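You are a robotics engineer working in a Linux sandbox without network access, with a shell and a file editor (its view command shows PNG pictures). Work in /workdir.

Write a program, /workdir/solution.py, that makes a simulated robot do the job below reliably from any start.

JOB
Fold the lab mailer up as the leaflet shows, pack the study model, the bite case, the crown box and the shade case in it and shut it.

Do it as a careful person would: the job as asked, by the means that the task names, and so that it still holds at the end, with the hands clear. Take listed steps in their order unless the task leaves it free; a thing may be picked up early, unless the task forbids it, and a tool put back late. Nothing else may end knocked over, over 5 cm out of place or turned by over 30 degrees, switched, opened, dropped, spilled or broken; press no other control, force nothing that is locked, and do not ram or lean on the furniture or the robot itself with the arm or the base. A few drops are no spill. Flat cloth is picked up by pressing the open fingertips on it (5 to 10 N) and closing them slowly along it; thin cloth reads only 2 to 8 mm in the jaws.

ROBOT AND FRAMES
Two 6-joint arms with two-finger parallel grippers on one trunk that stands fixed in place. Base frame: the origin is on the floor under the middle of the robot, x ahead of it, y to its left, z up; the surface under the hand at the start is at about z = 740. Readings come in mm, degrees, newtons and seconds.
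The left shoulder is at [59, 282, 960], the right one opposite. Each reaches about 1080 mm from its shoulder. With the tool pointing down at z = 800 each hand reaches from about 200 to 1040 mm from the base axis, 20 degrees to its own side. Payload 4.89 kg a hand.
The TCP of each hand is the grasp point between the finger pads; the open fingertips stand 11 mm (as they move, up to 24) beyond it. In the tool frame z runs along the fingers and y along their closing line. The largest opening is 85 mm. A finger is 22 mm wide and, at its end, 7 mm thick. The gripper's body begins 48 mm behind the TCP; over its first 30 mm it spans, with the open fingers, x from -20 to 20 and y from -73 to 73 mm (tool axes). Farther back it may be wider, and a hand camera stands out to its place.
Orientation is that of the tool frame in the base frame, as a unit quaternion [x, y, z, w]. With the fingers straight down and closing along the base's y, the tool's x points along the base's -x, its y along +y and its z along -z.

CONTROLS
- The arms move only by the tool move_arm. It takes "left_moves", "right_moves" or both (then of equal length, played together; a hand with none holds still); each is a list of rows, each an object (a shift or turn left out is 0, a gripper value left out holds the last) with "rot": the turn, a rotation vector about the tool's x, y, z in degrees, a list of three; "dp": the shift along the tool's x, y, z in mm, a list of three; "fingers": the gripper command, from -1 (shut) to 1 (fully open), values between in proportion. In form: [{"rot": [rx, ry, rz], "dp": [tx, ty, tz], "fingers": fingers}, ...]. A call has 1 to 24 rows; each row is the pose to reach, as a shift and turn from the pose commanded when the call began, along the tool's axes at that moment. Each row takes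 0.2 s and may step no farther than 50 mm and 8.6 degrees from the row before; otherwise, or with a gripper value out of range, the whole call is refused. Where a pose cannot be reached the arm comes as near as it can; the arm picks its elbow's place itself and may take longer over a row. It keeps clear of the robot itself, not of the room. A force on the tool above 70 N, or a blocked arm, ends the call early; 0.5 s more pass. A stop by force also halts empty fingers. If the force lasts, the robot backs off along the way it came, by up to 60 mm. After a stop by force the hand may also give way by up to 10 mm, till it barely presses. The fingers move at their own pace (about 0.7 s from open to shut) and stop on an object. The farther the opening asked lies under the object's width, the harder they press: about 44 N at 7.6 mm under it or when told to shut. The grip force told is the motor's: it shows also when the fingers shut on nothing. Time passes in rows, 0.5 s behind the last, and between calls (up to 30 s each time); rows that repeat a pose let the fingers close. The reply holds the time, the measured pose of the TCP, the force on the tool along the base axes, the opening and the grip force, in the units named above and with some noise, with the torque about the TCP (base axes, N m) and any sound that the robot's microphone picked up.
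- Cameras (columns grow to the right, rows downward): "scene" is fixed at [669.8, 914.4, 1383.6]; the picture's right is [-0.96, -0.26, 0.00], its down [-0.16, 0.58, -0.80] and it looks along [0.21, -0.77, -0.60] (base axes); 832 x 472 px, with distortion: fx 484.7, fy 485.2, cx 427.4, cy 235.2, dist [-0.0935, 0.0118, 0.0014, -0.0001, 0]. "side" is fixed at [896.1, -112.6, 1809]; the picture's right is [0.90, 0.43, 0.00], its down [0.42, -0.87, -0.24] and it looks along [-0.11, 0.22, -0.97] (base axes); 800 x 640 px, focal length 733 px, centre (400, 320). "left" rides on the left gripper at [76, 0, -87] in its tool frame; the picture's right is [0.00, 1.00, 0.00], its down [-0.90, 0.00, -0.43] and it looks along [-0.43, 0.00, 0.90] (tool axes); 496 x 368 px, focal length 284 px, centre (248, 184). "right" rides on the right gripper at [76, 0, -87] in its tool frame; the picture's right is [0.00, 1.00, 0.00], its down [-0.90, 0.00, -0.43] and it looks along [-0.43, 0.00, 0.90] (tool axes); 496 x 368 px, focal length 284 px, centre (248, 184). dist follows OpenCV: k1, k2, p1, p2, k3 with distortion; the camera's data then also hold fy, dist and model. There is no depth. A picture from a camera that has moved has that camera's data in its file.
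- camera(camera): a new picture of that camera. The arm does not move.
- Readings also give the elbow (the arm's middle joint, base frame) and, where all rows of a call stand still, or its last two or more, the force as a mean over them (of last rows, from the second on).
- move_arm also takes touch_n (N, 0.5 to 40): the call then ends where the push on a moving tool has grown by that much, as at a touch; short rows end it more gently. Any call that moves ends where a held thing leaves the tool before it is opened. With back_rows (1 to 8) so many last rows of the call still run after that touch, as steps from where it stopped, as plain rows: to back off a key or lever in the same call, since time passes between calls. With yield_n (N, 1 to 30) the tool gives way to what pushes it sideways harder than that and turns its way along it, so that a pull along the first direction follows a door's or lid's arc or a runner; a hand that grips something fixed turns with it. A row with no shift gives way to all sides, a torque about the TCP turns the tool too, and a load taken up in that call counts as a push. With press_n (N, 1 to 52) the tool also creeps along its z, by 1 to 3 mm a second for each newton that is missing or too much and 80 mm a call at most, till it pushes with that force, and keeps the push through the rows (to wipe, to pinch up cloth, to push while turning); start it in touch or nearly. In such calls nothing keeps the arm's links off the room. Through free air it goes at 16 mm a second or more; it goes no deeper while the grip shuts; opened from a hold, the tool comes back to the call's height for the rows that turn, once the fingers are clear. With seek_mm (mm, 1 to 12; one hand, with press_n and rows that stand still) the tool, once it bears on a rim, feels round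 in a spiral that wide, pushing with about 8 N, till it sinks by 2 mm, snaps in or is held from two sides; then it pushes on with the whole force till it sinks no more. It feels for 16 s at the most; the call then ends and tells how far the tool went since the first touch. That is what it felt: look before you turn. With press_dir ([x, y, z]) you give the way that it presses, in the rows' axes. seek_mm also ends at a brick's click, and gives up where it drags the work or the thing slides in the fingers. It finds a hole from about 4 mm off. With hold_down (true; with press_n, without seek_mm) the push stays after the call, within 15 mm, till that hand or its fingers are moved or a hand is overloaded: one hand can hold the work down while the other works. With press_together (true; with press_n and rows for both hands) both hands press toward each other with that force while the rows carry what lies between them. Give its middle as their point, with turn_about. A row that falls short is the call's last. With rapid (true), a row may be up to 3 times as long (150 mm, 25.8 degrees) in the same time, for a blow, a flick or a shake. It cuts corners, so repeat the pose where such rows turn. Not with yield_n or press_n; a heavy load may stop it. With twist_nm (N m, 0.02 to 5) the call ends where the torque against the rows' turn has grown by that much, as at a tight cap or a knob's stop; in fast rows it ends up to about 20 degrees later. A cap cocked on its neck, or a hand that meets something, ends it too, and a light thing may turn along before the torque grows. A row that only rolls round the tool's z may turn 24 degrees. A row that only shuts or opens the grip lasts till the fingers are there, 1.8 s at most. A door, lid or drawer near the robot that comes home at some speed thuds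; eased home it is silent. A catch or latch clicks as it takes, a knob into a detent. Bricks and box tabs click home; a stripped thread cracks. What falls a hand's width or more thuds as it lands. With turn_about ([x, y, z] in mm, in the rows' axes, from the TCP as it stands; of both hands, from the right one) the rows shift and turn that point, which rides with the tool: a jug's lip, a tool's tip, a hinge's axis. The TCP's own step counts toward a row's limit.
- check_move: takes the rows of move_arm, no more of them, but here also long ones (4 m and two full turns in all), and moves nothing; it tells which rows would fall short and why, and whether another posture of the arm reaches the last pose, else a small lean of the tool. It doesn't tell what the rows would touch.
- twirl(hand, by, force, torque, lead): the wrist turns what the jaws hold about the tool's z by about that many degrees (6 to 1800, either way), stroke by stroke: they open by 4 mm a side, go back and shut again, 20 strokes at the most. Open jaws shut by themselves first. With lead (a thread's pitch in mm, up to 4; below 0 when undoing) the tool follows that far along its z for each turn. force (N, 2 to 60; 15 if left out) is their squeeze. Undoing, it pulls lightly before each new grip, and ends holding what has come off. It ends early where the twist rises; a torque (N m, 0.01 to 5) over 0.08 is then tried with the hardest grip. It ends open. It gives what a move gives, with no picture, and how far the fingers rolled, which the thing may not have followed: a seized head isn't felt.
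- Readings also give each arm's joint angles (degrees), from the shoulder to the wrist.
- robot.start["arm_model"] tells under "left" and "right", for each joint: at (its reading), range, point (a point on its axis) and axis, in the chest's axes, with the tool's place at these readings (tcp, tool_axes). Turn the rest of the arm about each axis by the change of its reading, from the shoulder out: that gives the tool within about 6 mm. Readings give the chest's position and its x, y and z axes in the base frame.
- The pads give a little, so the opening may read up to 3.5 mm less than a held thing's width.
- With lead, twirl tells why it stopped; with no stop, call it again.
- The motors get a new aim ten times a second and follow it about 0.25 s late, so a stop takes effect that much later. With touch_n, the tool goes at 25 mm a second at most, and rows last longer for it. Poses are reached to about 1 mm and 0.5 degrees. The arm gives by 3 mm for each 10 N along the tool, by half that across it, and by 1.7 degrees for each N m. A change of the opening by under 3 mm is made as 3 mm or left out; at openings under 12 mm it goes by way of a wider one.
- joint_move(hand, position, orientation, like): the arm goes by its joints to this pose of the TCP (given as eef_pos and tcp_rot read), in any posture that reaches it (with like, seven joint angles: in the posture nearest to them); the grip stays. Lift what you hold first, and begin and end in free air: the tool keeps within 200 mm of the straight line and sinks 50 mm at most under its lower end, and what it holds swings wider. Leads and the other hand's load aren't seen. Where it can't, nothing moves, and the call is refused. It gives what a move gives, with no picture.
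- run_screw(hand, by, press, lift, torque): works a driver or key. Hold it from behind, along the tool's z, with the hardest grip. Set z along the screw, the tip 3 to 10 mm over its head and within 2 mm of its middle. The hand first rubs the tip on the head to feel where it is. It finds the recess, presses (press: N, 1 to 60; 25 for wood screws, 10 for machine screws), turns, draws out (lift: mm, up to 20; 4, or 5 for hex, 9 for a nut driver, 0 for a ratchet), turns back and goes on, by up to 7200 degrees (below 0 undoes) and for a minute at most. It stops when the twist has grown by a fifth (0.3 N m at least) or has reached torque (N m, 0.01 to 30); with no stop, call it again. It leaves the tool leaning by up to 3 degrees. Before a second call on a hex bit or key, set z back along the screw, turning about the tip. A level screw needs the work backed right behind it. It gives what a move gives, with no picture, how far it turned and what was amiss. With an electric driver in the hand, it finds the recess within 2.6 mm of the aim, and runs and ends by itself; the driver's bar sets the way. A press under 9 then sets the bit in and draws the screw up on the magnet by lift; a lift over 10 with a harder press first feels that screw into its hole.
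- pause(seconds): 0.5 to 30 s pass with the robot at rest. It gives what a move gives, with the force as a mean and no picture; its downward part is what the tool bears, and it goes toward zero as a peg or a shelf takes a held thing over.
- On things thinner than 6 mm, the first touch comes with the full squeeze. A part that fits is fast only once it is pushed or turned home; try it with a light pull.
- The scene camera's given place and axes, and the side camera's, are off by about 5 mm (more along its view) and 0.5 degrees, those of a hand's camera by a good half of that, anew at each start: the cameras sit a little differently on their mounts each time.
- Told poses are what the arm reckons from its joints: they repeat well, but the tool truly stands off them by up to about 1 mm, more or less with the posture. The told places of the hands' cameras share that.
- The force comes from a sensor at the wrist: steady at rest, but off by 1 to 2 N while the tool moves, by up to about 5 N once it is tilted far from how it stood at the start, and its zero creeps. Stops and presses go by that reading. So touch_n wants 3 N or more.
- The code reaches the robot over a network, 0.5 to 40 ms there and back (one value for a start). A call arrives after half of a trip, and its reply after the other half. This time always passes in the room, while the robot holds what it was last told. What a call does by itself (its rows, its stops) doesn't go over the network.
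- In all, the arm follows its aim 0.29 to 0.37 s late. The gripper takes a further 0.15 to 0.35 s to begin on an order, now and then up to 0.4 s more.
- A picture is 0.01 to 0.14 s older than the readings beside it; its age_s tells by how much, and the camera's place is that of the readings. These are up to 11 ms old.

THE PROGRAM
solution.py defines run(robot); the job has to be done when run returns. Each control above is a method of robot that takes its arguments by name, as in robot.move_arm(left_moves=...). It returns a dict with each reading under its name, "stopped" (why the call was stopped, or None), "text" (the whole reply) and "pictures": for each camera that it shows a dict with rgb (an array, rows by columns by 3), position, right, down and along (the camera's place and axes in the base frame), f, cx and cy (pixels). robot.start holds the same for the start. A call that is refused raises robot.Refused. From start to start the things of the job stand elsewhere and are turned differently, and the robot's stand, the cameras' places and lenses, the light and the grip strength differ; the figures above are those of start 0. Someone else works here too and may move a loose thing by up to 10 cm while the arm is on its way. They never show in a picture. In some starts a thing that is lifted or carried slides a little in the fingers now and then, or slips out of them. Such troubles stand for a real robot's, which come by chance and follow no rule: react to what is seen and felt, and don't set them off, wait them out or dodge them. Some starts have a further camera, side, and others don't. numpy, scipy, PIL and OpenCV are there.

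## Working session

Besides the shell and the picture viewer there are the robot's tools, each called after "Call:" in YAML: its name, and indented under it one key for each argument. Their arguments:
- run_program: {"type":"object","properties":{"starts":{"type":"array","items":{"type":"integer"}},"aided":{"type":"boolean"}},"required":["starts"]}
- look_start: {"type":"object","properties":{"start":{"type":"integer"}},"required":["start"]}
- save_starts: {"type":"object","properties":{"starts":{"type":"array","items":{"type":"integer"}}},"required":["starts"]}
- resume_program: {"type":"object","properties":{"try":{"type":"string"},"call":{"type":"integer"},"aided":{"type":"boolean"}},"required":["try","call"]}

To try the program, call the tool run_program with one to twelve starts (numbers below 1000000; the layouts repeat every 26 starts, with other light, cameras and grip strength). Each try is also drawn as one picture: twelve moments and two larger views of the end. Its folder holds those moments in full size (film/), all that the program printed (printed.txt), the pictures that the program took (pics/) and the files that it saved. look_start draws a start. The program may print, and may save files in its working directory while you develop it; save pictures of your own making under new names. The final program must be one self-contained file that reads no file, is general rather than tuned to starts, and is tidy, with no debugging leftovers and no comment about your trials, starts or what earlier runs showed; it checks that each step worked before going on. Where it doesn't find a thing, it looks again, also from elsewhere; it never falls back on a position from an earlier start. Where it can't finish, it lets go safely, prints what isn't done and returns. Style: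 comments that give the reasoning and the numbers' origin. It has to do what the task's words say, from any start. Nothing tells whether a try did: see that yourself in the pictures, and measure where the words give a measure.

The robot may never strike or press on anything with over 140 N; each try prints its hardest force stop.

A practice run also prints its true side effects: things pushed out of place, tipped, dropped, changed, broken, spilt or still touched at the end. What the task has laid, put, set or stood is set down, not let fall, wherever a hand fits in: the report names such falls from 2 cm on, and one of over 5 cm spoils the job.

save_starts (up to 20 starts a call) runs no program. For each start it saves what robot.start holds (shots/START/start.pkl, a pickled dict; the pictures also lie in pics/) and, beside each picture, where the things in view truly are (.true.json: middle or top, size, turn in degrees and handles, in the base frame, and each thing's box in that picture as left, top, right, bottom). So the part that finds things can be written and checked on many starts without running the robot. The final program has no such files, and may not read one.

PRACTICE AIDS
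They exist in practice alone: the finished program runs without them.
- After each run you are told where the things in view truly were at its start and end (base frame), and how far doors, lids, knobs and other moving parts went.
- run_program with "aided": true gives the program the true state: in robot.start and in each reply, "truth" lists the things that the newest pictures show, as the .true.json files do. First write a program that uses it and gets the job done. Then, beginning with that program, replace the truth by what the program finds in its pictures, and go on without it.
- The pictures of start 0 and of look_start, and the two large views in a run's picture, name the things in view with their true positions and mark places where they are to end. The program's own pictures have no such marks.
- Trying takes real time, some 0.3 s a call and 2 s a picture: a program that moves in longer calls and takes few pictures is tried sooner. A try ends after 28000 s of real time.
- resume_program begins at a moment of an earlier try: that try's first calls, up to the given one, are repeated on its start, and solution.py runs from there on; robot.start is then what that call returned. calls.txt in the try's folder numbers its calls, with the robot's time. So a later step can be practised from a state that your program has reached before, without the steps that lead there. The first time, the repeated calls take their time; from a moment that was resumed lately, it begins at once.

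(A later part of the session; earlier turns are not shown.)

View /workdir/runs/054_start146/film.png

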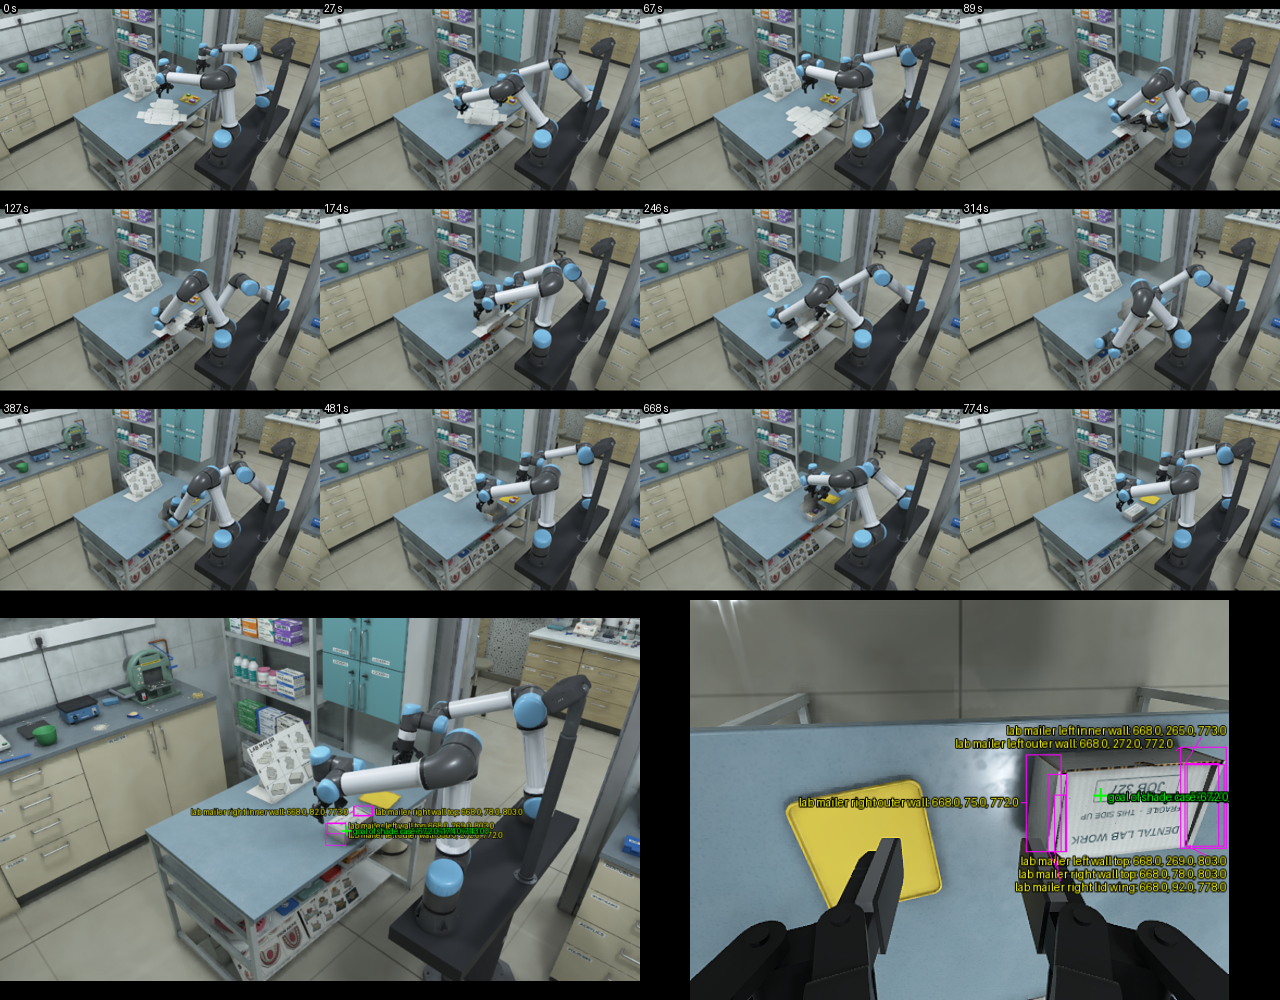

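```bash
cd /workdir && ls runs/054_start146 runs/054_start146/film; cat runs/054_start146/printed.txt | tail -20; grep -n "left the tool\|thud\|heard" runs/054_start146/calls.txt | cut -c1-260 | head -20
```

```text
runs/054_start146:
calls.txt
film
film.png
pics
printed.txt
solution.py

runs/054_start146/film:
00_0s.png
01_27s.png
02_67s.png
03_89s.png
04_127s.png
05_174s.png
06_246s.png
07_314s.png
08_387s.png
09_481s.png
10_668s.png
11_774s.png
Looking again: the arm stopped in row 6 (right hand): the held thing left the tool; the commanded pose is now the measured one.
The mailer is folded, packed and shut.
```

Call:
run_program:
  starts: [157,158,159,160,161,162,163,164,165,166,167,168]

```text
start 157: the program ran to its end; ended at 829 s after 407 calls; force stops 0; side effects: none; picture: runs/055_start157/film.png
truly, at the start (base frame, mm): lab mailer middle [751.0, 136.0, 741.0], turned -122.0 degrees; study model middle [799.0, -198.0, 759.0], turned -90.0 degrees; lab mailer inside top [754.0, 134.0, 743.0], turned -122.0 degrees; bite case middle [798.0, -284.0, 758.0], turned -90.0 degrees; crown box middle [878.0, -196.0, 756.0], turned -90.0 degrees; shade case middle [874.0, -284.0, 755.0], turned -90.0 degrees; lab mailer front wall middle [677.0, 182.0, 741.0], turned to 0.0 degrees (shut 90.0, open 0.0); lab mailer right front ear middle [614.0, 81.0, 741.0], turned to -0.0 degrees (shut 90.0, open 0.0); lab mailer left front ear middle [742.0, 283.0, 741.0], turned to -0.0 degrees (shut 90.0, open 0.0); lab mailer right outer wall middle [682.0, 27.0, 741.0], turned to -0.0 degrees (shut 90.0, open 0.0); lab mailer left outer wall middle [820.0, 245.0, 741.0], turned to -0.0 degrees (shut 90.0, open 0.0); lab mailer right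 wall top middle [664.0, -2.0, 741.0], turned to 0.0 degrees (shut 90.0, open 0.0); lab mailer left wall top middle [838.0, 274.0, 741.0], turned to 0.0 degrees (shut 90.0, open 0.0); lab mailer right inner wall middle [646.0, -30.0, 741.0], turned to 0.0 degrees (shut 90.0, open 0.0); lab mailer back wall middle [824.0, 90.0, 741.0], turned to -0.0 degrees (shut 90.0, open 0.0); lab mailer left inner wall middle [856.0, 302.0, 741.0], turned to 0.0 degrees (shut 90.0, open 0.0)
truly, at the end (base frame, mm): lab mailer middle [666.0, 175.0, 741.0], turned -90.0 degrees; study model middle [687.0, 211.0, 756.0], turned -93.0 degrees; lab mailer inside top [670.0, 175.0, 743.0], turned -90.0 degrees; bite case middle [689.0, 139.0, 755.0], turned -90.0 degrees; crown box middle [644.0, 138.0, 753.0], turned -91.0 degrees; shade case middle [638.0, 208.0, 752.0], turned -91.0 degrees; lab mailer left wall top middle [666.0, 271.0, 802.0], turned to 91.1 degrees (shut 90.0, open 0.0); lab mailer right wall top middle [667.0, 80.0, 802.0], turned to 91.6 degrees (shut 90.0, open 0.0); lab mailer left front ear middle [634.0, 270.0, 771.0], turned to 89.5 degrees (shut 90.0, open 0.0); lab mailer right front ear middle [635.0, 80.0, 771.0], turned to 89.5 degrees (shut 90.0, open 0.0); lab mailer left outer wall middle [666.0, 274.0, 772.0], turned to 89.6 degrees (shut 90.0, open 0.0); lab mailer right outer wall middle [667.0, 77.0, 772.0], turned to 89.5 degrees (shut 90.0, open 0.0); lab mailer left lid wing middle [666.0, 259.0, 780.0], turned to 98.7 degrees (shut 90.0, open 0.0); lab mailer right lid wing middle [666.0, 94.0, 780.0], turned to 103.2 degrees (shut 90.0, open 0.0); lab mailer left inner wall middle [666.0, 267.0, 772.0], turned to 88.2 degrees (shut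 90.0, open 0.0); lab mailer right inner wall middle [667.0, 84.0, 772.0], turned to 87.8 degrees (shut 90.0, open 0.0)
truly, parts that move: lab mailer front wall turns from 90 (shut) to 0 (open) degrees: 0 at the start, -1.1 to 140.4 on the way, 89.2 at the end; lab mailer right front ear turns from 90 (shut) to 0 (open) degrees: -0 at the start, -11.4 to 159.9 on the way, 89.5 at the end; lab mailer left front ear turns from 90 (shut) to 0 (open) degrees: -0 at the start, -11.4 to 160.6 on the way, 89.5 at the end; lab mailer right outer wall turns from 90 (shut) to 0 (open) degrees: -0 at the start, -0 to 90.4 on the way, 89.5 at the end; lab mailer left outer wall turns from 90 (shut) to 0 (open) degrees: -0 at the start, -0 to 91 on the way, 89.6 at the end; lab mailer right wall top turns from 90 (shut) to 0 (open) degrees: 0 at the start, 0 to 99.3 on the way, 91.6 at the end; lab mailer left wall top turns from 90 (shut) to 0 (open) degrees: 0 at the start, 0 to 92.5 on the way, 91.1 at the end; lab mailer right inner wall turns from 90 (shut) to 0 (open) degrees: 0 at the start, 0 to 107.5 on the way, 87.8 at the end
Looking again: the study model may have been moved.
The mailer is folded, packed and shut.

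start 158: the program ran to its end; ended at 726 s after 373 calls; force stops 0; side effects: none; picture: runs/055_start158/film.png
truly, at the start (base frame, mm): lab mailer middle [805.0, 176.0, 741.0], turned 40.0 degrees; study model middle [783.0, -156.0, 759.0], turned 120.0 degrees; lab mailer inside top [803.0, 179.0, 743.0], turned 40.0 degrees; bite case middle [741.0, -81.0, 758.0], turned 120.0 degrees; crown box middle [716.0, -197.0, 756.0], turned 120.0 degrees; shade case middle [675.0, -119.0, 755.0], turned 120.0 degrees; lab mailer lid middle [695.0, 309.0, 741.0], turned to -0.0 degrees (shut 90.0, open 0.0); lab mailer left lid wing middle [610.0, 239.0, 741.0], turned to 0.0 degrees (shut 90.0, open 0.0); lab mailer tuck flap middle [642.0, 371.0, 741.0], turned to -0.0 degrees (shut 90.0, open 0.0); lab mailer back wall middle [749.0, 243.0, 741.0], turned to -0.0 degrees (shut 90.0, open 0.0); lab mailer left back ear middle [658.0, 165.0, 741.0], turned to 0.0 degrees (shut 90.0, open 0.0); lab mailer right lid wing middle [778.0, 379.0, 741.0], turned to 0.0 degrees (shut 90.0, open 0.0); lab mailer right back ear middle [842.0, 319.0, 741.0], turned to 0.0 degrees (shut 90.0, open 0.0); yellow job tray middle [733.0, -136.0, 745.0], turned 120.0 degrees; lab mailer left outer wall middle [707.0, 94.0, 741.0], turned to -0.0 degrees (shut 90.0, open 0.0); lab mailer left wall top middle [681.0, 72.0, 741.0], turned to 0.0 degrees (shut 90.0, open 0.0)
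truly, at the end (base frame, mm): lab mailer middle [662.0, 237.0, 741.0], turned -90.0 degrees; study model middle [681.0, 276.0, 756.0], turned 90.0 degrees; lab mailer inside top [666.0, 237.0, 743.0], turned -90.0 degrees; bite case middle [686.0, 199.0, 755.0], turned 90.0 degrees; crown box middle [716.0, -197.0, 756.0], turned 120.0 degrees; shade case middle [613.0, -36.0, 753.0], turned -85.0 degrees; lab mailer right lid wing middle [718.0, 128.0, 858.0], turned to 0.5 degrees (shut 90.0, open 0.0); lab mailer left lid wing middle [718.0, 347.0, 858.0], turned to 0.0 degrees (shut 90.0, open 0.0); lab mailer right wall top middle [662.0, 142.0, 803.0], turned to 87.6 degrees (shut 90.0, open 0.0); lab mailer left wall top middle [661.0, 332.0, 803.0], turned to 86.4 degrees (shut 90.0, open 0.0); lab mailer right front ear middle [630.0, 142.0, 771.0], turned to 89.5 degrees (shut 90.0, open 0.0); lab mailer left front ear middle [630.0, 332.0, 771.0], turned to 89.5 degrees (shut 90.0, open 0.0); lab mailer right outer wall middle [662.0, 138.0, 772.0], turned to 89.5 degrees (shut 90.0, open 0.0); lab mailer left outer wall middle [661.0, 335.0, 772.0], turned to 89.6 degrees (shut 90.0, open 0.0); lab mailer right inner wall middle [662.0, 146.0, 773.0], turned to 91.8 degrees (shut 90.0, open 0.0); lab mailer left inner wall middle [661.0, 328.0, 773.0], turned to 92.9 degrees (shut 90.0, open 0.0)
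truly, parts that move: lab mailer lid turns from 90 (shut) to 0 (open) degrees: -0 at the start, -5.4 to 5.1 on the way, 0.3 at the end; lab mailer left lid wing turns from 90 (shut) to 0 (open) degrees: 0 at the start, 0 to 0 on the way, 0 at the end; lab mailer tuck flap turns from 90 (shut) to 0 (open) degrees: -0 at the start, -0 to 1.2 on the way, 1.1 at the end; lab mailer back wall turns from 90 (shut) to 0 (open) degrees: -0 at the start, -0.3 to 141.2 on the way, 89.7 at the end; lab mailer left back ear turns from 90 (shut) to 0 (open) degrees: 0 at the start, -13.1 to 163.3 on the way, 89.5 at the end; lab mailer right lid wing turns from 90 (shut) to 0 (open) degrees: 0 at the start, 0 to 0.5 on the way, 0.5 at the end; lab mailer right back ear turns from 90 (shut) to 0 (open) degrees: 0 at the start, -0.9 to 162.7 on the way, 89.5 at the end; lab mailer left outer wall turns from 90 (shut) to 0 (open) degrees: -0 at the start, -0.6 to 91.3 on the way, 89.6 at the end
Looking again: the arm stopped in row 12 (right hand): the held thing left the tool; the commanded pose is now the measured one.
Giving up: the shade case is nowhere to be seen. Not done: pack the shade case; pack the crown box; fold the lid's wings and tuck flap; shut the lid.

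start 159: the program ran to its end; ended at 570 s after 301 calls; force stops 0; side effects: study model was let fall 3 cm into its place; picture: runs/055_start159/film.png
truly, at the start (base frame, mm): lab mailer middle [766.0, 207.0, 741.0], turned -100.0 degrees; study model middle [845.0, -140.0, 759.0], turned 115.0 degrees; lab mailer inside top [770.0, 206.0, 743.0], turned -100.0 degrees; bite case middle [810.0, -62.0, 758.0], turned 115.0 degrees; crown box middle [774.0, -175.0, 756.0], turned 115.0 degrees; shade case middle [741.0, -93.0, 755.0], turned 115.0 degrees; lab mailer left front ear middle [702.0, 339.0, 741.0], turned to -0.0 degrees (shut 90.0, open 0.0); lab mailer front wall middle [680.0, 221.0, 741.0], turned to 0.0 degrees (shut 90.0, open 0.0); lab mailer left outer wall middle [788.0, 334.0, 741.0], turned to -0.0 degrees (shut 90.0, open 0.0); lab mailer left wall top middle [794.0, 367.0, 741.0], turned to 0.0 degrees (shut 90.0, open 0.0); lab mailer left inner wall middle [799.0, 400.0, 741.0], turned to 0.0 degrees (shut 90.0, open 0.0); lab mailer right front ear middle [661.0, 103.0, 741.0], turned to -0.0 degrees (shut 90.0, open 0.0); lab mailer left back ear middle [871.0, 310.0, 741.0], turned to 0.0 degrees (shut 90.0, open 0.0); lab mailer back wall middle [852.0, 192.0, 741.0], turned to -0.0 degrees (shut 90.0, open 0.0); lab mailer right outer wall middle [744.0, 79.0, 741.0], turned to -0.0 degrees (shut 90.0, open 0.0); lab mailer right wall top middle [738.0, 46.0, 741.0], turned to 0.0 degrees (shut 90.0, open 0.0)
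truly, at the end (base frame, mm): lab mailer middle [662.0, 175.0, 741.0], turned -90.0 degrees; study model middle [758.0, -76.0, 768.0], turned 101.0 degrees; lab mailer inside top [666.0, 175.0, 743.0], turned -90.0 degrees; bite case middle [810.0, -62.0, 758.0], turned 115.0 degrees; crown box middle [774.0, -175.0, 756.0], turned 115.0 degrees; shade case middle [727.0, -102.0, 755.0], turned 117.0 degrees; lab mailer left lid wing middle [718.0, 285.0, 858.0], turned to 0.0 degrees (shut 90.0, open 0.0); lab mailer right lid wing middle [720.0, 66.0, 858.0], turned to 0.0 degrees (shut 90.0, open 0.0); lab mailer left wall top middle [661.0, 270.0, 803.0], turned to 88.7 degrees (shut 90.0, open 0.0); lab mailer right wall top middle [663.0, 80.0, 803.0], turned to 89.7 degrees (shut 90.0, open 0.0); lab mailer left front ear middle [629.0, 270.0, 771.0], turned to 89.5 degrees (shut 90.0, open 0.0); lab mailer right front ear middle [631.0, 80.0, 771.0], turned to 89.5 degrees (shut 90.0, open 0.0); lab mailer left outer wall middle [661.0, 274.0, 772.0], turned to 89.5 degrees (shut 90.0, open 0.0); lab mailer right outer wall middle [663.0, 77.0, 772.0], turned to 89.5 degrees (shut 90.0, open 0.0); lab mailer left inner wall middle [661.0, 267.0, 773.0], turned to 90.6 degrees (shut 90.0, open 0.0); lab mailer right inner wall middle [663.0, 84.0, 773.0], turned to 89.6 degrees (shut 90.0, open 0.0)
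truly, parts that move: lab mailer left front ear turns from 90 (shut) to 0 (open) degrees: -0 at the start, -10.5 to 160.1 on the way, 89.5 at the end; lab mailer front wall turns from 90 (shut) to 0 (open) degrees: 0 at the start, -1.2 to 139.9 on the way, 89.5 at the end; lab mailer left outer wall turns from 90 (shut) to 0 (open) degrees: -0 at the start, -0 to 91 on the way, 89.5 at the end; lab mailer left wall top turns from 90 (shut) to 0 (open) degrees: 0 at the start, 0 to 93.9 on the way, 88.7 at the end; lab mailer left inner wall turns from 90 (shut) to 0 (open) degrees: 0 at the start, 0 to 109.7 on the way, 90.6 at the end; lab mailer right front ear turns from 90 (shut) to 0 (open) degrees: -0 at the start, -10.5 to 160.1 on the way, 89.5 at the end; lab mailer left back ear turns from 90 (shut) to 0 (open) degrees: 0 at the start, -13.9 to 162.3 on the way, 89.5 at the end; lab mailer back wall turns from 90 (shut) to 0 (open) degrees: -0 at the start, -0.3 to 141.6 on the way, 89.4 at the end
Looking again: the arm stopped in row 7 (right hand): the held thing left the tool; the commanded pose is now the measured one.
Looking again: the study model may have been moved.
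Looking again: a finger met something on its way down.
Looking again: the study model may have been moved.
Looking again: a finger met something on its way down.
Looking again: the study model may have been moved.
Giving up: the study model would not go into the box. Not done: pack the study model; pack the bite case; pack the shade case; pack the crown box; fold the lid's wings and tuck flap; shut the lid.

start 160: the program ran to its end; ended at 750 s after 382 calls; force stops 0; side effects: none; picture: runs/055_start160/film.png
truly, at the start (base frame, mm): lab mailer middle [828.0, 140.0, 741.0], turned 32.0 degrees; study model middle [724.0, -275.0, 759.0], turned 67.0 degrees; lab mailer inside top [826.0, 144.0, 743.0], turned 32.0 degrees; bite case middle [758.0, -196.0, 758.0], turned 67.0 degrees; crown box middle [650.0, -246.0, 756.0], turned 67.0 degrees; shade case middle [688.0, -166.0, 755.0], turned 67.0 degrees; yellow job tray middle [709.0, -223.0, 745.0], turned 67.0 degrees; lab mailer left lid wing middle [644.0, 229.0, 741.0], turned to 0.0 degrees (shut 90.0, open 0.0); lab mailer lid middle [737.0, 286.0, 741.0], turned to -0.0 degrees (shut 90.0, open 0.0); lab mailer left back ear middle [681.0, 149.0, 741.0], turned to 0.0 degrees (shut 90.0, open 0.0); lab mailer back wall middle [782.0, 214.0, 741.0], turned to -0.0 degrees (shut 90.0, open 0.0); lab mailer tuck flap middle [693.0, 356.0, 741.0], turned to -0.0 degrees (shut 90.0, open 0.0); lab mailer left outer wall middle [719.0, 72.0, 741.0], turned to -0.0 degrees (shut 90.0, open 0.0); lab mailer right lid wing middle [829.0, 345.0, 741.0], turned to 0.0 degrees (shut 90.0, open 0.0); lab mailer left wall top middle [690.0, 54.0, 741.0], turned to 0.0 degrees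 (shut 90.0, open 0.0); lab mailer left inner wall middle [662.0, 36.0, 741.0], turned to 0.0 degrees (shut 90.0, open 0.0)
truly, at the end (base frame, mm): lab mailer middle [668.0, 173.0, 741.0], turned -90.0 degrees; study model middle [692.0, 210.0, 756.0], turned 90.0 degrees; lab mailer inside top [672.0, 173.0, 743.0], turned -90.0 degrees; bite case middle [692.0, 135.0, 755.0], turned 90.0 degrees; crown box middle [647.0, 134.0, 753.0], turned 89.0 degrees; shade case middle [641.0, 205.0, 752.0], turned 90.0 degrees; lab mailer left wall top middle [668.0, 268.0, 803.0], turned to 87.5 degrees (shut 90.0, open 0.0); lab mailer right wall top middle [668.0, 78.0, 803.0], turned to 88.4 degrees (shut 90.0, open 0.0); lab mailer left front ear middle [636.0, 268.0, 771.0], turned to 89.5 degrees (shut 90.0, open 0.0); lab mailer right front ear middle [636.0, 78.0, 771.0], turned to 89.5 degrees (shut 90.0, open 0.0); lab mailer left outer wall middle [668.0, 272.0, 772.0], turned to 89.6 degrees (shut 90.0, open 0.0); lab mailer right outer wall middle [668.0, 75.0, 772.0], turned to 89.5 degrees (shut 90.0, open 0.0); lab mailer left inner wall middle [668.0, 264.0, 773.0], turned to 91.8 degrees (shut 90.0, open 0.0); lab mailer left lid wing middle [669.0, 257.0, 778.0], turned to 98.7 degrees (shut 90.0, open 0.0); lab mailer right inner wall middle [668.0, 82.0, 773.0], turned to 90.9 degrees (shut 90.0, open 0.0); lab mailer right lid wing middle [668.0, 91.0, 779.0], turned to 103.3 degrees (shut 90.0, open 0.0)
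truly, parts that move: lab mailer left lid wing turns from 90 (shut) to 0 (open) degrees: 0 at the start, 0 to 172 on the way, 98.7 at the end; lab mailer lid turns from 90 (shut) to 0 (open) degrees: -0 at the start, -5.9 to 91 on the way, 91 at the end; lab mailer left back ear turns from 90 (shut) to 0 (open) degrees: 0 at the start, -12.9 to 164.7 on the way, 89.5 at the end; lab mailer back wall turns from 90 (shut) to 0 (open) degrees: -0 at the start, -0.3 to 141.1 on the way, 91.1 at the end; lab mailer tuck flap turns from 90 (shut) to 0 (open) degrees: -0 at the start, -0.7 to 115.5 on the way, 88.5 at the end; lab mailer left outer wall turns from 90 (shut) to 0 (open) degrees: -0 at the start, -0.5 to 91.1 on the way, 89.6 at the end; lab mailer right lid wing turns from 90 (shut) to 0 (open) degrees: 0 at the start, 0 to 172 on the way, 103.3 at the end; lab mailer left wall top turns from 90 (shut) to 0 (open) degrees: 0 at the start, 0 to 93.7 on the way, 87.5 at the end
The mailer is folded, packed and shut.

start 161: the program ran to its end; ended at 792 s after 396 calls; force stops 0; side effects: none; picture: runs/055_start161/film.png
truly, at the start (base frame, mm): lab mailer middle [797.0, 173.0, 741.0], turned 40.0 degrees; study model middle [697.0, -172.0, 759.0], turned -29.0 degrees; lab mailer inside top [795.0, 176.0, 743.0], turned 40.0 degrees; bite case middle [771.0, -215.0, 758.0], turned -29.0 degrees; crown box middle [734.0, -102.0, 756.0], turned -29.0 degrees; shade case middle [809.0, -149.0, 755.0], turned -29.0 degrees; lab mailer left lid wing middle [602.0, 234.0, 741.0], turned to 0.0 degrees (shut 90.0, open 0.0); lab mailer left back ear middle [651.0, 161.0, 741.0], turned to 0.0 degrees (shut 90.0, open 0.0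); lab mailer back wall middle [741.0, 240.0, 741.0], turned to -0.0 degrees (shut 90.0, open 0.0); lab mailer lid middle [686.0, 305.0, 741.0], turned to -0.0 degrees (shut 90.0, open 0.0); lab mailer left outer wall middle [699.0, 90.0, 741.0], turned to -0.0 degrees (shut 90.0, open 0.0); lab mailer tuck flap middle [633.0, 367.0, 741.0], turned to -0.0 degrees (shut 90.0, open 0.0); lab mailer left wall top middle [673.0, 68.0, 741.0], turned to 0.0 degrees (shut 90.0, open 0.0); lab mailer right lid wing middle [769.0, 376.0, 741.0], turned to 0.0 degrees (shut 90.0, open 0.0); lab mailer left inner wall middle [648.0, 46.0, 741.0], turned to 0.0 degrees (shut 90.0, open 0.0); lab mailer right back ear middle [833.0, 316.0, 741.0], turned to 0.0 degrees (shut 90.0, open 0.0)
truly, at the end (base frame, mm): lab mailer middle [714.0, 175.0, 741.0], turned -88.0 degrees; study model middle [736.0, 211.0, 756.0], turned -89.0 degrees; lab mailer inside top [718.0, 175.0, 743.0], turned -88.0 degrees; bite case middle [741.0, 138.0, 755.0], turned -88.0 degrees; crown box middle [695.0, 136.0, 753.0], turned -89.0 degrees; shade case middle [688.0, 205.0, 752.0], turned -88.0 degrees; lab mailer left wall top middle [711.0, 270.0, 803.0], turned to 87.0 degrees (shut 90.0, open 0.0); lab mailer right wall top middle [717.0, 80.0, 802.0], turned to 91.4 degrees (shut 90.0, open 0.0); lab mailer right front ear middle [685.0, 79.0, 771.0], turned to 89.5 degrees (shut 90.0, open 0.0); lab mailer left front ear middle [679.0, 269.0, 771.0], turned to 89.5 degrees (shut 90.0, open 0.0); lab mailer left outer wall middle [711.0, 273.0, 772.0], turned to 89.6 degrees (shut 90.0, open 0.0); lab mailer right outer wall middle [717.0, 76.0, 772.0], turned to 89.6 degrees (shut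 90.0, open 0.0); lab mailer left inner wall middle [711.0, 266.0, 773.0], turned to 92.3 degrees (shut 90.0, open 0.0); lab mailer left lid wing middle [712.0, 257.0, 778.0], turned to 101.7 degrees (shut 90.0, open 0.0); lab mailer right inner wall middle [716.0, 83.0, 772.0], turned to 87.9 degrees (shut 90.0, open 0.0); lab mailer right lid wing middle [717.0, 93.0, 779.0], turned to 103.3 degrees (shut 90.0, open 0.0)
truly, parts that move: lab mailer left lid wing turns from 90 (shut) to 0 (open) degrees: 0 at the start, 0 to 171 on the way, 101.7 at the end; lab mailer left back ear turns from 90 (shut) to 0 (open) degrees: 0 at the start, -13.9 to 162.8 on the way, 89.5 at the end; lab mailer back wall turns from 90 (shut) to 0 (open) degrees: -0 at the start, -0.2 to 141.6 on the way, 91.2 at the end; lab mailer lid turns from 90 (shut) to 0 (open) degrees: -0 at the start, -6.1 to 91 on the way, 91 at the end; lab mailer left outer wall turns from 90 (shut) to 0 (open) degrees: -0 at the start, -0.1 to 91.1 on the way, 89.6 at the end; lab mailer tuck flap turns from 90 (shut) to 0 (open) degrees: -0 at the start, -0 to 115.5 on the way, 88.6 at the end; lab mailer left wall top turns from 90 (shut) to 0 (open) degrees: 0 at the start, 0 to 95.4 on the way, 87 at the end; lab mailer right lid wing turns from 90 (shut) to 0 (open) degrees: 0 at the start, 0 to 172 on the way, 103.3 at the end
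Looking again: the study model may have been moved.
The mailer is folded, packed and shut.

start 162: the program ran to its end; ended at 779 s after 396 calls; force stops 0; side effects: none; picture: runs/055_start162/film.png
truly, at the start (base frame, mm): lab mailer middle [867.0, 160.0, 741.0], turned 38.0 degrees; study model middle [780.0, -163.0, 759.0], turned -167.0 degrees; lab mailer inside top [864.0, 163.0, 743.0], turned 38.0 degrees; bite case middle [696.0, -182.0, 758.0], turned -167.0 degrees; crown box middle [800.0, -240.0, 756.0], turned -167.0 degrees; shade case middle [714.0, -256.0, 755.0], turned -167.0 degrees; lab mailer left lid wing middle [674.0, 228.0, 741.0], turned to 0.0 degrees (shut 90.0, open 0.0); lab mailer left back ear middle [720.0, 153.0, 741.0], turned to 0.0 degrees (shut 90.0, open 0.0); lab mailer lid middle [760.0, 296.0, 741.0], turned to -0.0 degrees (shut 90.0, open 0.0); lab mailer tuck flap middle [710.0, 360.0, 741.0], turned to -0.0 degrees (shut 90.0, open 0.0); lab mailer back wall middle [813.0, 228.0, 741.0], turned to -0.0 degrees (shut 90.0, open 0.0); lab mailer left outer wall middle [765.0, 80.0, 741.0], turned to -0.0 degrees (shut 90.0, open 0.0); lab mailer left wall top middle [739.0, 59.0, 741.0], turned to 0.0 degrees (shut 90.0, open 0.0); lab mailer left inner wall middle [713.0, 39.0, 741.0], turned to 0.0 degrees (shut 90.0, open 0.0); yellow job tray middle [747.0, -205.0, 745.0], turned -167.0 degrees; lab mailer right lid wing middle [846.0, 364.0, 741.0], turned to 0.0 degrees (shut 90.0, open 0.0)
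truly, at the end (base frame, mm): lab mailer middle [722.0, 192.0, 741.0], turned -91.0 degrees; study model middle [780.0, -162.0, 759.0], turned -168.0 degrees; lab mailer inside top [726.0, 192.0, 743.0], turned -91.0 degrees; bite case middle [696.0, -182.0, 758.0], turned -167.0 degrees; crown box middle [800.0, -240.0, 756.0], turned -167.0 degrees; shade case middle [714.0, -256.0, 755.0], turned -167.0 degrees; lab mailer right lid wing middle [780.0, 82.0, 858.0], turned to 0.1 degrees (shut 90.0, open 0.0); lab mailer left lid wing middle [782.0, 301.0, 858.0], turned to 0.0 degrees (shut 90.0, open 0.0); lab mailer right wall top middle [721.0, 97.0, 803.0], turned to 88.6 degrees (shut 90.0, open 0.0); lab mailer left wall top middle [723.0, 288.0, 803.0], turned to 86.6 degrees (shut 90.0, open 0.0); lab mailer right front ear middle [690.0, 98.0, 770.0], turned to 89.5 degrees (shut 90.0, open 0.0); lab mailer left front ear middle [692.0, 288.0, 770.0], turned to 89.5 degrees (shut 90.0, open 0.0); lab mailer right outer wall middle [721.0, 94.0, 772.0], turned to 89.5 degrees (shut 90.0, open 0.0); lab mailer right inner wall middle [721.0, 101.0, 773.0], turned to 90.8 degrees (shut 90.0, open 0.0); lab mailer left outer wall middle [723.0, 291.0, 772.0], turned to 89.6 degrees (shut 90.0, open 0.0); lab mailer left inner wall middle [723.0, 284.0, 773.0], turned to 92.7 degrees (shut 90.0, open 0.0)
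truly, parts that move: lab mailer left lid wing turns from 90 (shut) to 0 (open) degrees: 0 at the start, 0 to 0 on the way, 0 at the end; lab mailer left back ear turns from 90 (shut) to 0 (open) degrees: 0 at the start, -13.8 to 162.6 on the way, 89.5 at the end; lab mailer lid turns from 90 (shut) to 0 (open) degrees: -0 at the start, -6.4 to 5.1 on the way, -1.5 at the end; lab mailer tuck flap turns from 90 (shut) to 0 (open) degrees: -0 at the start, -0.2 to 1.2 on the way, -0.2 at the end; lab mailer back wall turns from 90 (shut) to 0 (open) degrees: -0 at the start, -0.3 to 141.5 on the way, 89.4 at the end; lab mailer left outer wall turns from 90 (shut) to 0 (open) degrees: -0 at the start, -0.4 to 91.2 on the way, 89.6 at the end; lab mailer left wall top turns from 90 (shut) to 0 (open) degrees: 0 at the start, 0 to 93.3 on the way, 86.6 at the end; lab mailer left inner wall turns from 90 (shut) to 0 (open) degrees: 0 at the start, 0 to 109.6 on the way, 92.7 at the end
Looking again: a pose is out of the arm's reach.
Looking again: the study model has slid in the fingers, or the box has been moved.
Looking again: the study model has slid in the fingers, or the box has been moved.
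Looking again: the study model has slid in the fingers, or the box has been moved.
Looking again: the study model has slid in the fingers, or the box has been moved.
Looking again: the study model has slid in the fingers, or the box has been moved.
Looking again: the study model has slid in the fingers, or the box has been moved.
Giving up: the study model would not go into the box. Not done: pack the study model; pack the bite case; pack the shade case; pack the crown box; fold the lid's wings and tuck flap; shut the lid.

start 163: the program ran to its end; ended at 765 s after 383 calls; force stops 0; side effects: none; picture: runs/055_start163/film.png
truly, at the start (base frame, mm): lab mailer middle [847.0, 263.0, 741.0], turned 55.0 degrees; study model middle [858.0, -142.0, 759.0], turned 138.0 degrees; lab mailer inside top [844.0, 265.0, 743.0], turned 55.0 degrees; bite case middle [795.0, -84.0, 758.0], turned 138.0 degrees; crown box middle [806.0, -202.0, 756.0], turned 138.0 degrees; shade case middle [744.0, -140.0, 755.0], turned 138.0 degrees; lab mailer tuck flap middle [639.0, 408.0, 741.0], turned to -0.0 degrees (shut 90.0, open 0.0); lab mailer lid middle [706.0, 362.0, 741.0], turned to -0.0 degrees (shut 90.0, open 0.0); yellow job tray middle [805.0, -139.0, 745.0], turned 138.0 degrees; lab mailer left lid wing middle [642.0, 272.0, 741.0], turned to 0.0 degrees (shut 90.0, open 0.0); lab mailer back wall middle [775.0, 313.0, 741.0], turned to -0.0 degrees (shut 90.0, open 0.0); lab mailer right lid wing middle [768.0, 452.0, 741.0], turned to 0.0 degrees (shut 90.0, open 0.0); lab mailer left back ear middle [708.0, 214.0, 741.0], turned to 0.0 degrees (shut 90.0, open 0.0); lab mailer right back ear middle [845.0, 410.0, 741.0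], turned to 0.0 degrees (shut 90.0, open 0.0); lab mailer left outer wall middle [773.0, 157.0, 741.0], turned to -0.0 degrees (shut 90.0, open 0.0); lab mailer left wall top middle [753.0, 129.0, 741.0], turned to 0.0 degrees (shut 90.0, open 0.0)
truly, at the end (base frame, mm): lab mailer middle [666.0, 171.0, 741.0], turned -90.0 degrees; study model middle [687.0, 208.0, 756.0], turned 91.0 degrees; lab mailer inside top [670.0, 171.0, 743.0], turned -90.0 degrees; bite case middle [690.0, 134.0, 755.0], turned 91.0 degrees; crown box middle [645.0, 136.0, 753.0], turned 91.0 degrees; shade case middle [637.0, 204.0, 752.0], turned 91.0 degrees; lab mailer right wall top middle [666.0, 76.0, 803.0], turned to 86.2 degrees (shut 90.0, open 0.0); lab mailer left wall top middle [665.0, 267.0, 803.0], turned to 84.2 degrees (shut 90.0, open 0.0); lab mailer right front ear middle [634.0, 76.0, 771.0], turned to 89.5 degrees (shut 90.0, open 0.0); lab mailer left front ear middle [633.0, 266.0, 771.0], turned to 89.5 degrees (shut 90.0, open 0.0); lab mailer right outer wall middle [666.0, 73.0, 772.0], turned to 89.6 degrees (shut 90.0, open 0.0); lab mailer left outer wall middle [665.0, 270.0, 772.0], turned to 89.6 degrees (shut 90.0, open 0.0); lab mailer right inner wall middle [666.0, 80.0, 773.0], turned to 93.1 degrees (shut 90.0, open 0.0); lab mailer right lid wing middle [666.0, 89.0, 779.0], turned to 103.3 degrees (shut 90.0, open 0.0); lab mailer left lid wing middle [665.0, 255.0, 779.0], turned to 99.6 degrees (shut 90.0, open 0.0); lab mailer left inner wall middle [665.0, 263.0, 773.0], turned to 95.1 degrees (shut 90.0, open 0.0)
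truly, parts that move: lab mailer tuck flap turns from 90 (shut) to 0 (open) degrees: -0 at the start, -0.4 to 115.4 on the way, 89.3 at the end; lab mailer lid turns from 90 (shut) to 0 (open) degrees: -0 at the start, -6.3 to 90.3 on the way, 90.3 at the end; lab mailer left lid wing turns from 90 (shut) to 0 (open) degrees: 0 at the start, 0 to 172 on the way, 99.6 at the end; lab mailer back wall turns from 90 (shut) to 0 (open) degrees: -0 at the start, -0.3 to 141.8 on the way, 91.2 at the end; lab mailer right lid wing turns from 90 (shut) to 0 (open) degrees: 0 at the start, 0 to 172 on the way, 103.3 at the end; lab mailer left back ear turns from 90 (shut) to 0 (open) degrees: 0 at the start, -14.4 to 162.2 on the way, 89.5 at the end; lab mailer right back ear turns from 90 (shut) to 0 (open) degrees: 0 at the start, -0.8 to 163 on the way, 89.5 at the end; lab mailer left outer wall turns from 90 (shut) to 0 (open) degrees: -0 at the start, -0.3 to 91 on the way, 89.6 at the end
The mailer is folded, packed and shut.

start 164: the program ran to its end; ended at 761 s after 383 calls; force stops 0; side effects: none; picture: runs/055_start164/film.png
truly, at the start (base frame, mm): lab mailer middle [767.0, 160.0, 741.0], turned -53.0 degrees; study model middle [664.0, -220.0, 759.0], turned -28.0 degrees; lab mailer inside top [770.0, 163.0, 743.0], turned -53.0 degrees; bite case middle [739.0, -262.0, 758.0], turned -28.0 degrees; crown box middle [700.0, -149.0, 756.0], turned -28.0 degrees; shade case middle [775.0, -195.0, 755.0], turned -28.0 degrees; lab mailer left front ear middle [627.0, 205.0, 741.0], turned to -0.0 degrees (shut 90.0, open 0.0); lab mailer front wall middle [698.0, 108.0, 741.0], turned to 0.0 degrees (shut 90.0, open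 0.0); lab mailer left outer wall middle [690.0, 264.0, 741.0], turned to -0.0 degrees (shut 90.0, open 0.0); lab mailer left wall top middle [669.0, 291.0, 741.0], turned to 0.0 degrees (shut 90.0, open 0.0); lab mailer left inner wall middle [649.0, 317.0, 741.0], turned to 0.0 degrees (shut 90.0, open 0.0); yellow job tray middle [717.0, -211.0, 745.0], turned -28.0 degrees; lab mailer right front ear middle [771.0, 13.0, 741.0], turned to -0.0 degrees (shut 90.0, open 0.0); lab mailer left back ear middle [764.0, 308.0, 741.0], turned to 0.0 degrees (shut 90.0, open 0.0); lab mailer back wall middle [837.0, 213.0, 741.0], turned to -0.0 degrees (shut 90.0, open 0.0); lab mailer right outer wall middle [845.0, 57.0, 741.0], turned to -0.0 degrees (shut 90.0, open 0.0)
truly, at the end (base frame, mm): lab mailer middle [664.0, 175.0, 741.0], turned -89.0 degrees; study model middle [686.0, 210.0, 756.0], turned -89.0 degrees; lab mailer inside top [668.0, 175.0, 743.0], turned -89.0 degrees; bite case middle [691.0, 137.0, 755.0], turned -88.0 degrees; crown box middle [646.0, 136.0, 753.0], turned -89.0 degrees; shade case middle [638.0, 206.0, 752.0], turned -89.0 degrees; lab mailer left wall top middle [662.0, 270.0, 803.0], turned to 82.2 degrees (shut 90.0, open 0.0); lab mailer right wall top middle [666.0, 80.0, 803.0], turned to 84.1 degrees (shut 90.0, open 0.0); lab mailer left front ear middle [631.0, 269.0, 771.0], turned to 89.5 degrees (shut 90.0, open 0.0); lab mailer right front ear middle [634.0, 79.0, 771.0], turned to 89.6 degrees (shut 90.0, open 0.0); lab mailer left outer wall middle [662.0, 273.0, 772.0], turned to 89.6 degrees (shut 90.0, open 0.0); lab mailer right outer wall middle [666.0, 76.0, 772.0], turned to 89.6 degrees (shut 90.0, open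 0.0); lab mailer left inner wall middle [662.0, 266.0, 773.0], turned to 97.1 degrees (shut 90.0, open 0.0); lab mailer left lid wing middle [663.0, 258.0, 778.0], turned to 99.4 degrees (shut 90.0, open 0.0); lab mailer right inner wall middle [666.0, 83.0, 773.0], turned to 95.2 degrees (shut 90.0, open 0.0); lab mailer right lid wing middle [667.0, 93.0, 778.0], turned to 103.3 degrees (shut 90.0, open 0.0)
truly, parts that move: lab mailer left front ear turns from 90 (shut) to 0 (open) degrees: -0 at the start, -9.4 to 162.5 on the way, 89.5 at the end; lab mailer front wall turns from 90 (shut) to 0 (open) degrees: 0 at the start, -1 to 139.4 on the way, 89.3 at the end; lab mailer left outer wall turns from 90 (shut) to 0 (open) degrees: -0 at the start, -0 to 91.2 on the way, 89.6 at the end; lab mailer left wall top turns from 90 (shut) to 0 (open) degrees: 0 at the start, 0 to 92.9 on the way, 82.2 at the end; lab mailer left inner wall turns from 90 (shut) to 0 (open) degrees: 0 at the start, 0 to 109.1 on the way, 97.1 at the end; lab mailer right front ear turns from 90 (shut) to 0 (open) degrees: -0 at the start, -9.4 to 160.2 on the way, 89.6 at the end; lab mailer left back ear turns from 90 (shut) to 0 (open) degrees: 0 at the start, -17.5 to 162.8 on the way, 89.5 at the end; lab mailer back wall turns from 90 (shut) to 0 (open) degrees: -0 at the start, -0.2 to 142.6 on the way, 91.1 at the end
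Looking again: the study model may have been moved.
The mailer is folded, packed and shut.

start 165: the program ran to its end; ended at 747 s after 377 calls; force stops 0; side effects: none; picture: runs/055_start165/film.png
truly, at the start (base frame, mm): lab mailer middle [733.0, 133.0, 741.0], turned -49.0 degrees; study model middle [790.0, -157.0, 759.0], turned -70.0 degrees; lab mailer inside top [736.0, 136.0, 743.0], turned -49.0 degrees; bite case middle [818.0, -238.0, 758.0], turned -70.0 degrees; crown box middle [863.0, -128.0, 756.0], turned -70.0 degrees; shade case middle [889.0, -213.0, 755.0], turned -70.0 degrees; lab mailer left wall top middle [627.0, 257.0, 741.0], turned to 0.0 degrees (shut 90.0, open 0.0); lab mailer left outer wall middle [649.0, 231.0, 741.0], turned to -0.0 degrees (shut 90.0, open 0.0); lab mailer left inner wall middle [605.0, 282.0, 741.0], turned to 0.0 degrees (shut 90.0, open 0.0); lab mailer left back ear middle [720.0, 280.0, 741.0], turned to 0.0 degrees (shut 90.0, open 0.0); lab mailer left front ear middle [590.0, 169.0, 741.0], turned to -0.0 degrees (shut 90.0, open 0.0); lab mailer left lid wing middle [793.0, 329.0, 741.0], turned to 0.0 degrees (shut 90.0, open 0.0); lab mailer back wall middle [799.0, 190.0, 741.0], turned to -0.0 degrees (shut 90.0, open 0.0); lab mailer front wall middle [667.0, 77.0, 741.0], turned to 0.0 degrees (shut 90.0, open 0.0); lab mailer lid middle [864.0, 245.0, 741.0], turned to -0.0 degrees (shut 90.0, open 0.0); yellow job tray middle [835.0, -185.0, 745.0], turned -70.0 degrees
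truly, at the end (base frame, mm): lab mailer middle [663.0, 176.0, 741.0], turned -89.0 degrees; study model middle [686.0, 210.0, 756.0], turned -91.0 degrees; lab mailer inside top [667.0, 176.0, 743.0], turned -89.0 degrees; bite case middle [688.0, 139.0, 755.0], turned -89.0 degrees; crown box middle [642.0, 138.0, 753.0], turned -90.0 degrees; shade case middle [635.0, 207.0, 752.0], turned -90.0 degrees; lab mailer left wall top middle [662.0, 271.0, 803.0], turned to 90.3 degrees (shut 90.0, open 0.0); lab mailer right wall top middle [664.0, 81.0, 803.0], turned to 90.0 degrees (shut 90.0, open 0.0); lab mailer left front ear middle [630.0, 270.0, 771.0], turned to 89.5 degrees (shut 90.0, open 0.0); lab mailer right front ear middle [632.0, 80.0, 771.0], turned to 89.5 degrees (shut 90.0, open 0.0); lab mailer left outer wall middle [662.0, 274.0, 772.0], turned to 89.5 degrees (shut 90.0, open 0.0); lab mailer right outer wall middle [664.0, 77.0, 772.0], turned to 89.5 degrees (shut 90.0, open 0.0); lab mailer left lid wing middle [662.0, 258.0, 779.0], turned to 102.3 degrees (shut 90.0, open 0.0); lab mailer left inner wall middle [662.0, 267.0, 772.0], turned to 89.0 degrees (shut 90.0, open 0.0); lab mailer right lid wing middle [664.0, 94.0, 780.0], turned to 103.3 degrees (shut 90.0, open 0.0); lab mailer right inner wall middle [664.0, 84.0, 773.0], turned to 89.3 degrees (shut 90.0, open 0.0)
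truly, parts that move: lab mailer left wall top turns from 90 (shut) to 0 (open) degrees: 0 at the start, 0 to 93 on the way, 90.3 at the end; lab mailer left outer wall turns from 90 (shut) to 0 (open) degrees: -0 at the start, -0 to 91 on the way, 89.5 at the end; lab mailer left inner wall turns from 90 (shut) to 0 (open) degrees: 0 at the start, 0 to 109 on the way, 89 at the end; lab mailer left back ear turns from 90 (shut) to 0 (open) degrees: 0 at the start, -13.2 to 162.7 on the way, 89.5 at the end; lab mailer left front ear turns from 90 (shut) to 0 (open) degrees: -0 at the start, -13.5 to 161.8 on the way, 89.5 at the end; lab mailer left lid wing turns from 90 (shut) to 0 (open) degrees: 0 at the start, 0 to 172 on the way, 102.3 at the end; lab mailer back wall turns from 90 (shut) to 0 (open) degrees: -0 at the start, -0.3 to 141.2 on the way, 91.2 at the end; lab mailer front wall turns from 90 (shut) to 0 (open) degrees: 0 at the start, -1.1 to 141.4 on the way, 89.2 at the end
Looking again: the mailer may have been moved.
The mailer is folded, packed and shut.

start 166: the program ran to its end; ended at 723 s after 367 calls; force stops 0; side effects: none; picture: runs/055_start166/film.png
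truly, at the start (base frame, mm): lab mailer middle [762.0, 183.0, 741.0], turned -76.0 degrees; study model middle [806.0, -195.0, 759.0], turned 30.0 degrees; lab mailer inside top [766.0, 184.0, 743.0], turned -76.0 degrees; bite case middle [881.0, -152.0, 758.0], turned 30.0 degrees; crown box middle [765.0, -127.0, 756.0], turned 30.0 degrees; shade case middle [843.0, -87.0, 755.0], turned 30.0 degrees; lab mailer front wall middle [678.0, 162.0, 741.0], turned to 0.0 degrees (shut 90.0, open 0.0); lab mailer left front ear middle [650.0, 279.0, 741.0], turned to -0.0 degrees (shut 90.0, open 0.0); yellow job tray middle [826.0, -145.0, 745.0], turned 30.0 degrees; lab mailer right front ear middle [708.0, 46.0, 741.0], turned to -0.0 degrees (shut 90.0, open 0.0); lab mailer left outer wall middle [731.0, 308.0, 741.0], turned to -0.0 degrees (shut 90.0, open 0.0); lab mailer left wall top middle [722.0, 341.0, 741.0], turned to 0.0 degrees (shut 90.0, open 0.0); lab mailer right inner wall middle [810.0, -7.0, 741.0], turned to 0.0 degrees (shut 90.0, open 0.0); lab mailer left inner wall middle [714.0, 373.0, 741.0], turned to 0.0 degrees (shut 90.0, open 0.0); lab mailer right wall top middle [802.0, 25.0, 741.0], turned to 0.0 degrees (shut 90.0, open 0.0); lab mailer right outer wall middle [793.0, 58.0, 741.0], turned to -0.0 degrees (shut 90.0, open 0.0)
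truly, at the end (base frame, mm): lab mailer middle [667.0, 175.0, 741.0], turned -90.0 degrees; study model middle [690.0, 211.0, 756.0], turned 91.0 degrees; lab mailer inside top [671.0, 176.0, 743.0], turned -90.0 degrees; bite case middle [692.0, 137.0, 755.0], turned 91.0 degrees; crown box middle [645.0, 137.0, 753.0], turned 0.0 degrees; shade case middle [639.0, 206.0, 752.0], turned 91.0 degrees; lab mailer left wall top middle [666.0, 271.0, 803.0], turned to 86.2 degrees (shut 90.0, open 0.0); lab mailer right wall top middle [667.0, 80.0, 803.0], turned to 89.8 degrees (shut 90.0, open 0.0); lab mailer left front ear middle [634.0, 270.0, 771.0], turned to 89.5 degrees (shut 90.0, open 0.0); lab mailer right front ear middle [635.0, 80.0, 771.0], turned to 89.5 degrees (shut 90.0, open 0.0); lab mailer left outer wall middle [666.0, 274.0, 772.0], turned to 89.6 degrees (shut 90.0, open 0.0); lab mailer right outer wall middle [667.0, 77.0, 772.0], turned to 89.5 degrees (shut 90.0, open 0.0); lab mailer left inner wall middle [666.0, 267.0, 773.0], turned to 93.1 degrees (shut 90.0, open 0.0); lab mailer left lid wing middle [666.0, 258.0, 779.0], turned to 102.4 degrees (shut 90.0, open 0.0); lab mailer right inner wall middle [667.0, 84.0, 773.0], turned to 89.5 degrees (shut 90.0, open 0.0); lab mailer right lid wing middle [668.0, 94.0, 779.0], turned to 103.3 degrees (shut 90.0, open 0.0)
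truly, parts that move: lab mailer front wall turns from 90 (shut) to 0 (open) degrees: 0 at the start, -1.1 to 141.3 on the way, 89.3 at the end; lab mailer left front ear turns from 90 (shut) to 0 (open) degrees: -0 at the start, -13.4 to 161.8 on the way, 89.5 at the end; lab mailer right front ear turns from 90 (shut) to 0 (open) degrees: -0 at the start, -13.4 to 159.8 on the way, 89.5 at the end; lab mailer left outer wall turns from 90 (shut) to 0 (open) degrees: -0 at the start, -0 to 91 on the way, 89.6 at the end; lab mailer left wall top turns from 90 (shut) to 0 (open) degrees: 0 at the start, 0 to 93.6 on the way, 86.2 at the end; lab mailer right inner wall turns from 90 (shut) to 0 (open) degrees: 0 at the start, 0 to 109.4 on the way, 89.5 at the end; lab mailer left inner wall turns from 90 (shut) to 0 (open) degrees: 0 at the start, 0 to 109.7 on the way, 93.1 at the end; lab mailer right wall top turns from 90 (shut) to 0 (open) degrees: 0 at the start, 0 to 99.2 on the way, 89.8 at the end
The mailer is folded, packed and shut.

start 167: the program ran to its end; ended at 770 s after 394 calls; force stops 0; side effects: none; picture: runs/055_start167/film.png
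truly, at the start (base frame, mm): lab mailer middle [849.0, 233.0, 741.0], turned 31.0 degrees; study model middle [735.0, -138.0, 759.0], turned -29.0 degrees; lab mailer inside top [846.0, 237.0, 743.0], turned 31.0 degrees; bite case middle [810.0, -181.0, 758.0], turned -29.0 degrees; crown box middle [772.0, -68.0, 756.0], turned -29.0 degrees; shade case middle [847.0, -115.0, 755.0], turned -29.0 degrees; lab mailer left back ear middle [702.0, 245.0, 741.0], turned to 0.0 degrees (shut 90.0, open 0.0); lab mailer left lid wing middle [666.0, 326.0, 741.0], turned to 0.0 degrees (shut 90.0, open 0.0); lab mailer left wall top middle [709.0, 150.0, 741.0], turned to 0.0 degrees (shut 90.0, open 0.0); lab mailer left outer wall middle [738.0, 167.0, 741.0], turned to -0.0 degrees (shut 90.0, open 0.0); lab mailer left inner wall middle [680.0, 133.0, 741.0], turned to 0.0 degrees (shut 90.0, open 0.0); lab mailer back wall middle [804.0, 308.0, 741.0], turned to -0.0 degrees (shut 90.0, open 0.0); lab mailer lid middle [760.0, 381.0, 741.0], turned to -0.0 degrees (shut 90.0, open 0.0); lab mailer tuck flap middle [719.0, 452.0, 741.0], turned to -0.0 degrees (shut 90.0, open 0.0); lab mailer left front ear middle [789.0, 98.0, 741.0], turned to -0.0 degrees (shut 90.0, open 0.0); lab mailer front wall middle [893.0, 159.0, 741.0], turned to 0.0 degrees (shut 90.0, open 0.0)
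truly, at the end (base frame, mm): lab mailer middle [665.0, 172.0, 741.0], turned -90.0 degrees; study model middle [685.0, 209.0, 756.0], turned -91.0 degrees; bite case middle [689.0, 135.0, 755.0], turned -89.0 degrees; crown box middle [643.0, 134.0, 753.0], turned -90.0 degrees; shade case middle [638.0, 203.0, 752.0], turned -89.0 degrees; lab mailer left wall top middle [665.0, 267.0, 803.0], turned to 85.9 degrees (shut 90.0, open 0.0); lab mailer right wall top middle [666.0, 77.0, 803.0], turned to 82.5 degrees (shut 90.0, open 0.0); lab mailer left front ear middle [633.0, 267.0, 771.0], turned to 89.5 degrees (shut 90.0, open 0.0); lab mailer right front ear middle [634.0, 77.0, 771.0], turned to 89.5 degrees (shut 90.0, open 0.0); lab mailer left outer wall middle [665.0, 271.0, 772.0], turned to 89.6 degrees (shut 90.0, open 0.0); lab mailer right outer wall middle [666.0, 74.0, 772.0], turned to 89.6 degrees (shut 90.0, open 0.0); lab mailer left inner wall middle [665.0, 264.0, 773.0], turned to 93.4 degrees (shut 90.0, open 0.0); lab mailer left lid wing middle [665.0, 254.0, 779.0], turned to 102.6 degrees (shut 90.0, open 0.0); lab mailer right inner wall middle [666.0, 81.0, 773.0], turned to 96.8 degrees (shut 90.0, open 0.0); lab mailer right lid wing middle [666.0, 90.0, 779.0], turned to 103.3 degrees (shut 90.0, open 0.0); lab mailer left back ear middle [696.0, 267.0, 770.0], turned to 89.5 degrees (shut 90.0, open 0.0)
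truly, parts that move: lab mailer left back ear turns from 90 (shut) to 0 (open) degrees: 0 at the start, -13.7 to 162.9 on the way, 89.5 at the end; lab mailer left lid wing turns from 90 (shut) to 0 (open) degrees: 0 at the start, 0 to 172 on the way, 102.6 at the end; lab mailer left wall top turns from 90 (shut) to 0 (open) degrees: 0 at the start, 0 to 94.6 on the way, 85.9 at the end; lab mailer left outer wall turns from 90 (shut) to 0 (open) degrees: -0 at the start, -0.6 to 91.1 on the way, 89.6 at the end; lab mailer left inner wall turns from 90 (shut) to 0 (open) degrees: 0 at the start, 0 to 109.9 on the way, 93.4 at the end; lab mailer back wall turns from 90 (shut) to 0 (open) degrees: -0 at the start, -0.4 to 141.4 on the way, 91.2 at the end; lab mailer lid turns from 90 (shut) to 0 (open) degrees: -0 at the start, -5.6 to 90.3 on the way, 90.3 at the end; lab mailer tuck flap turns from 90 (shut) to 0 (open) degrees: -0 at the start, -0.2 to 115.4 on the way, 89.3 at the end
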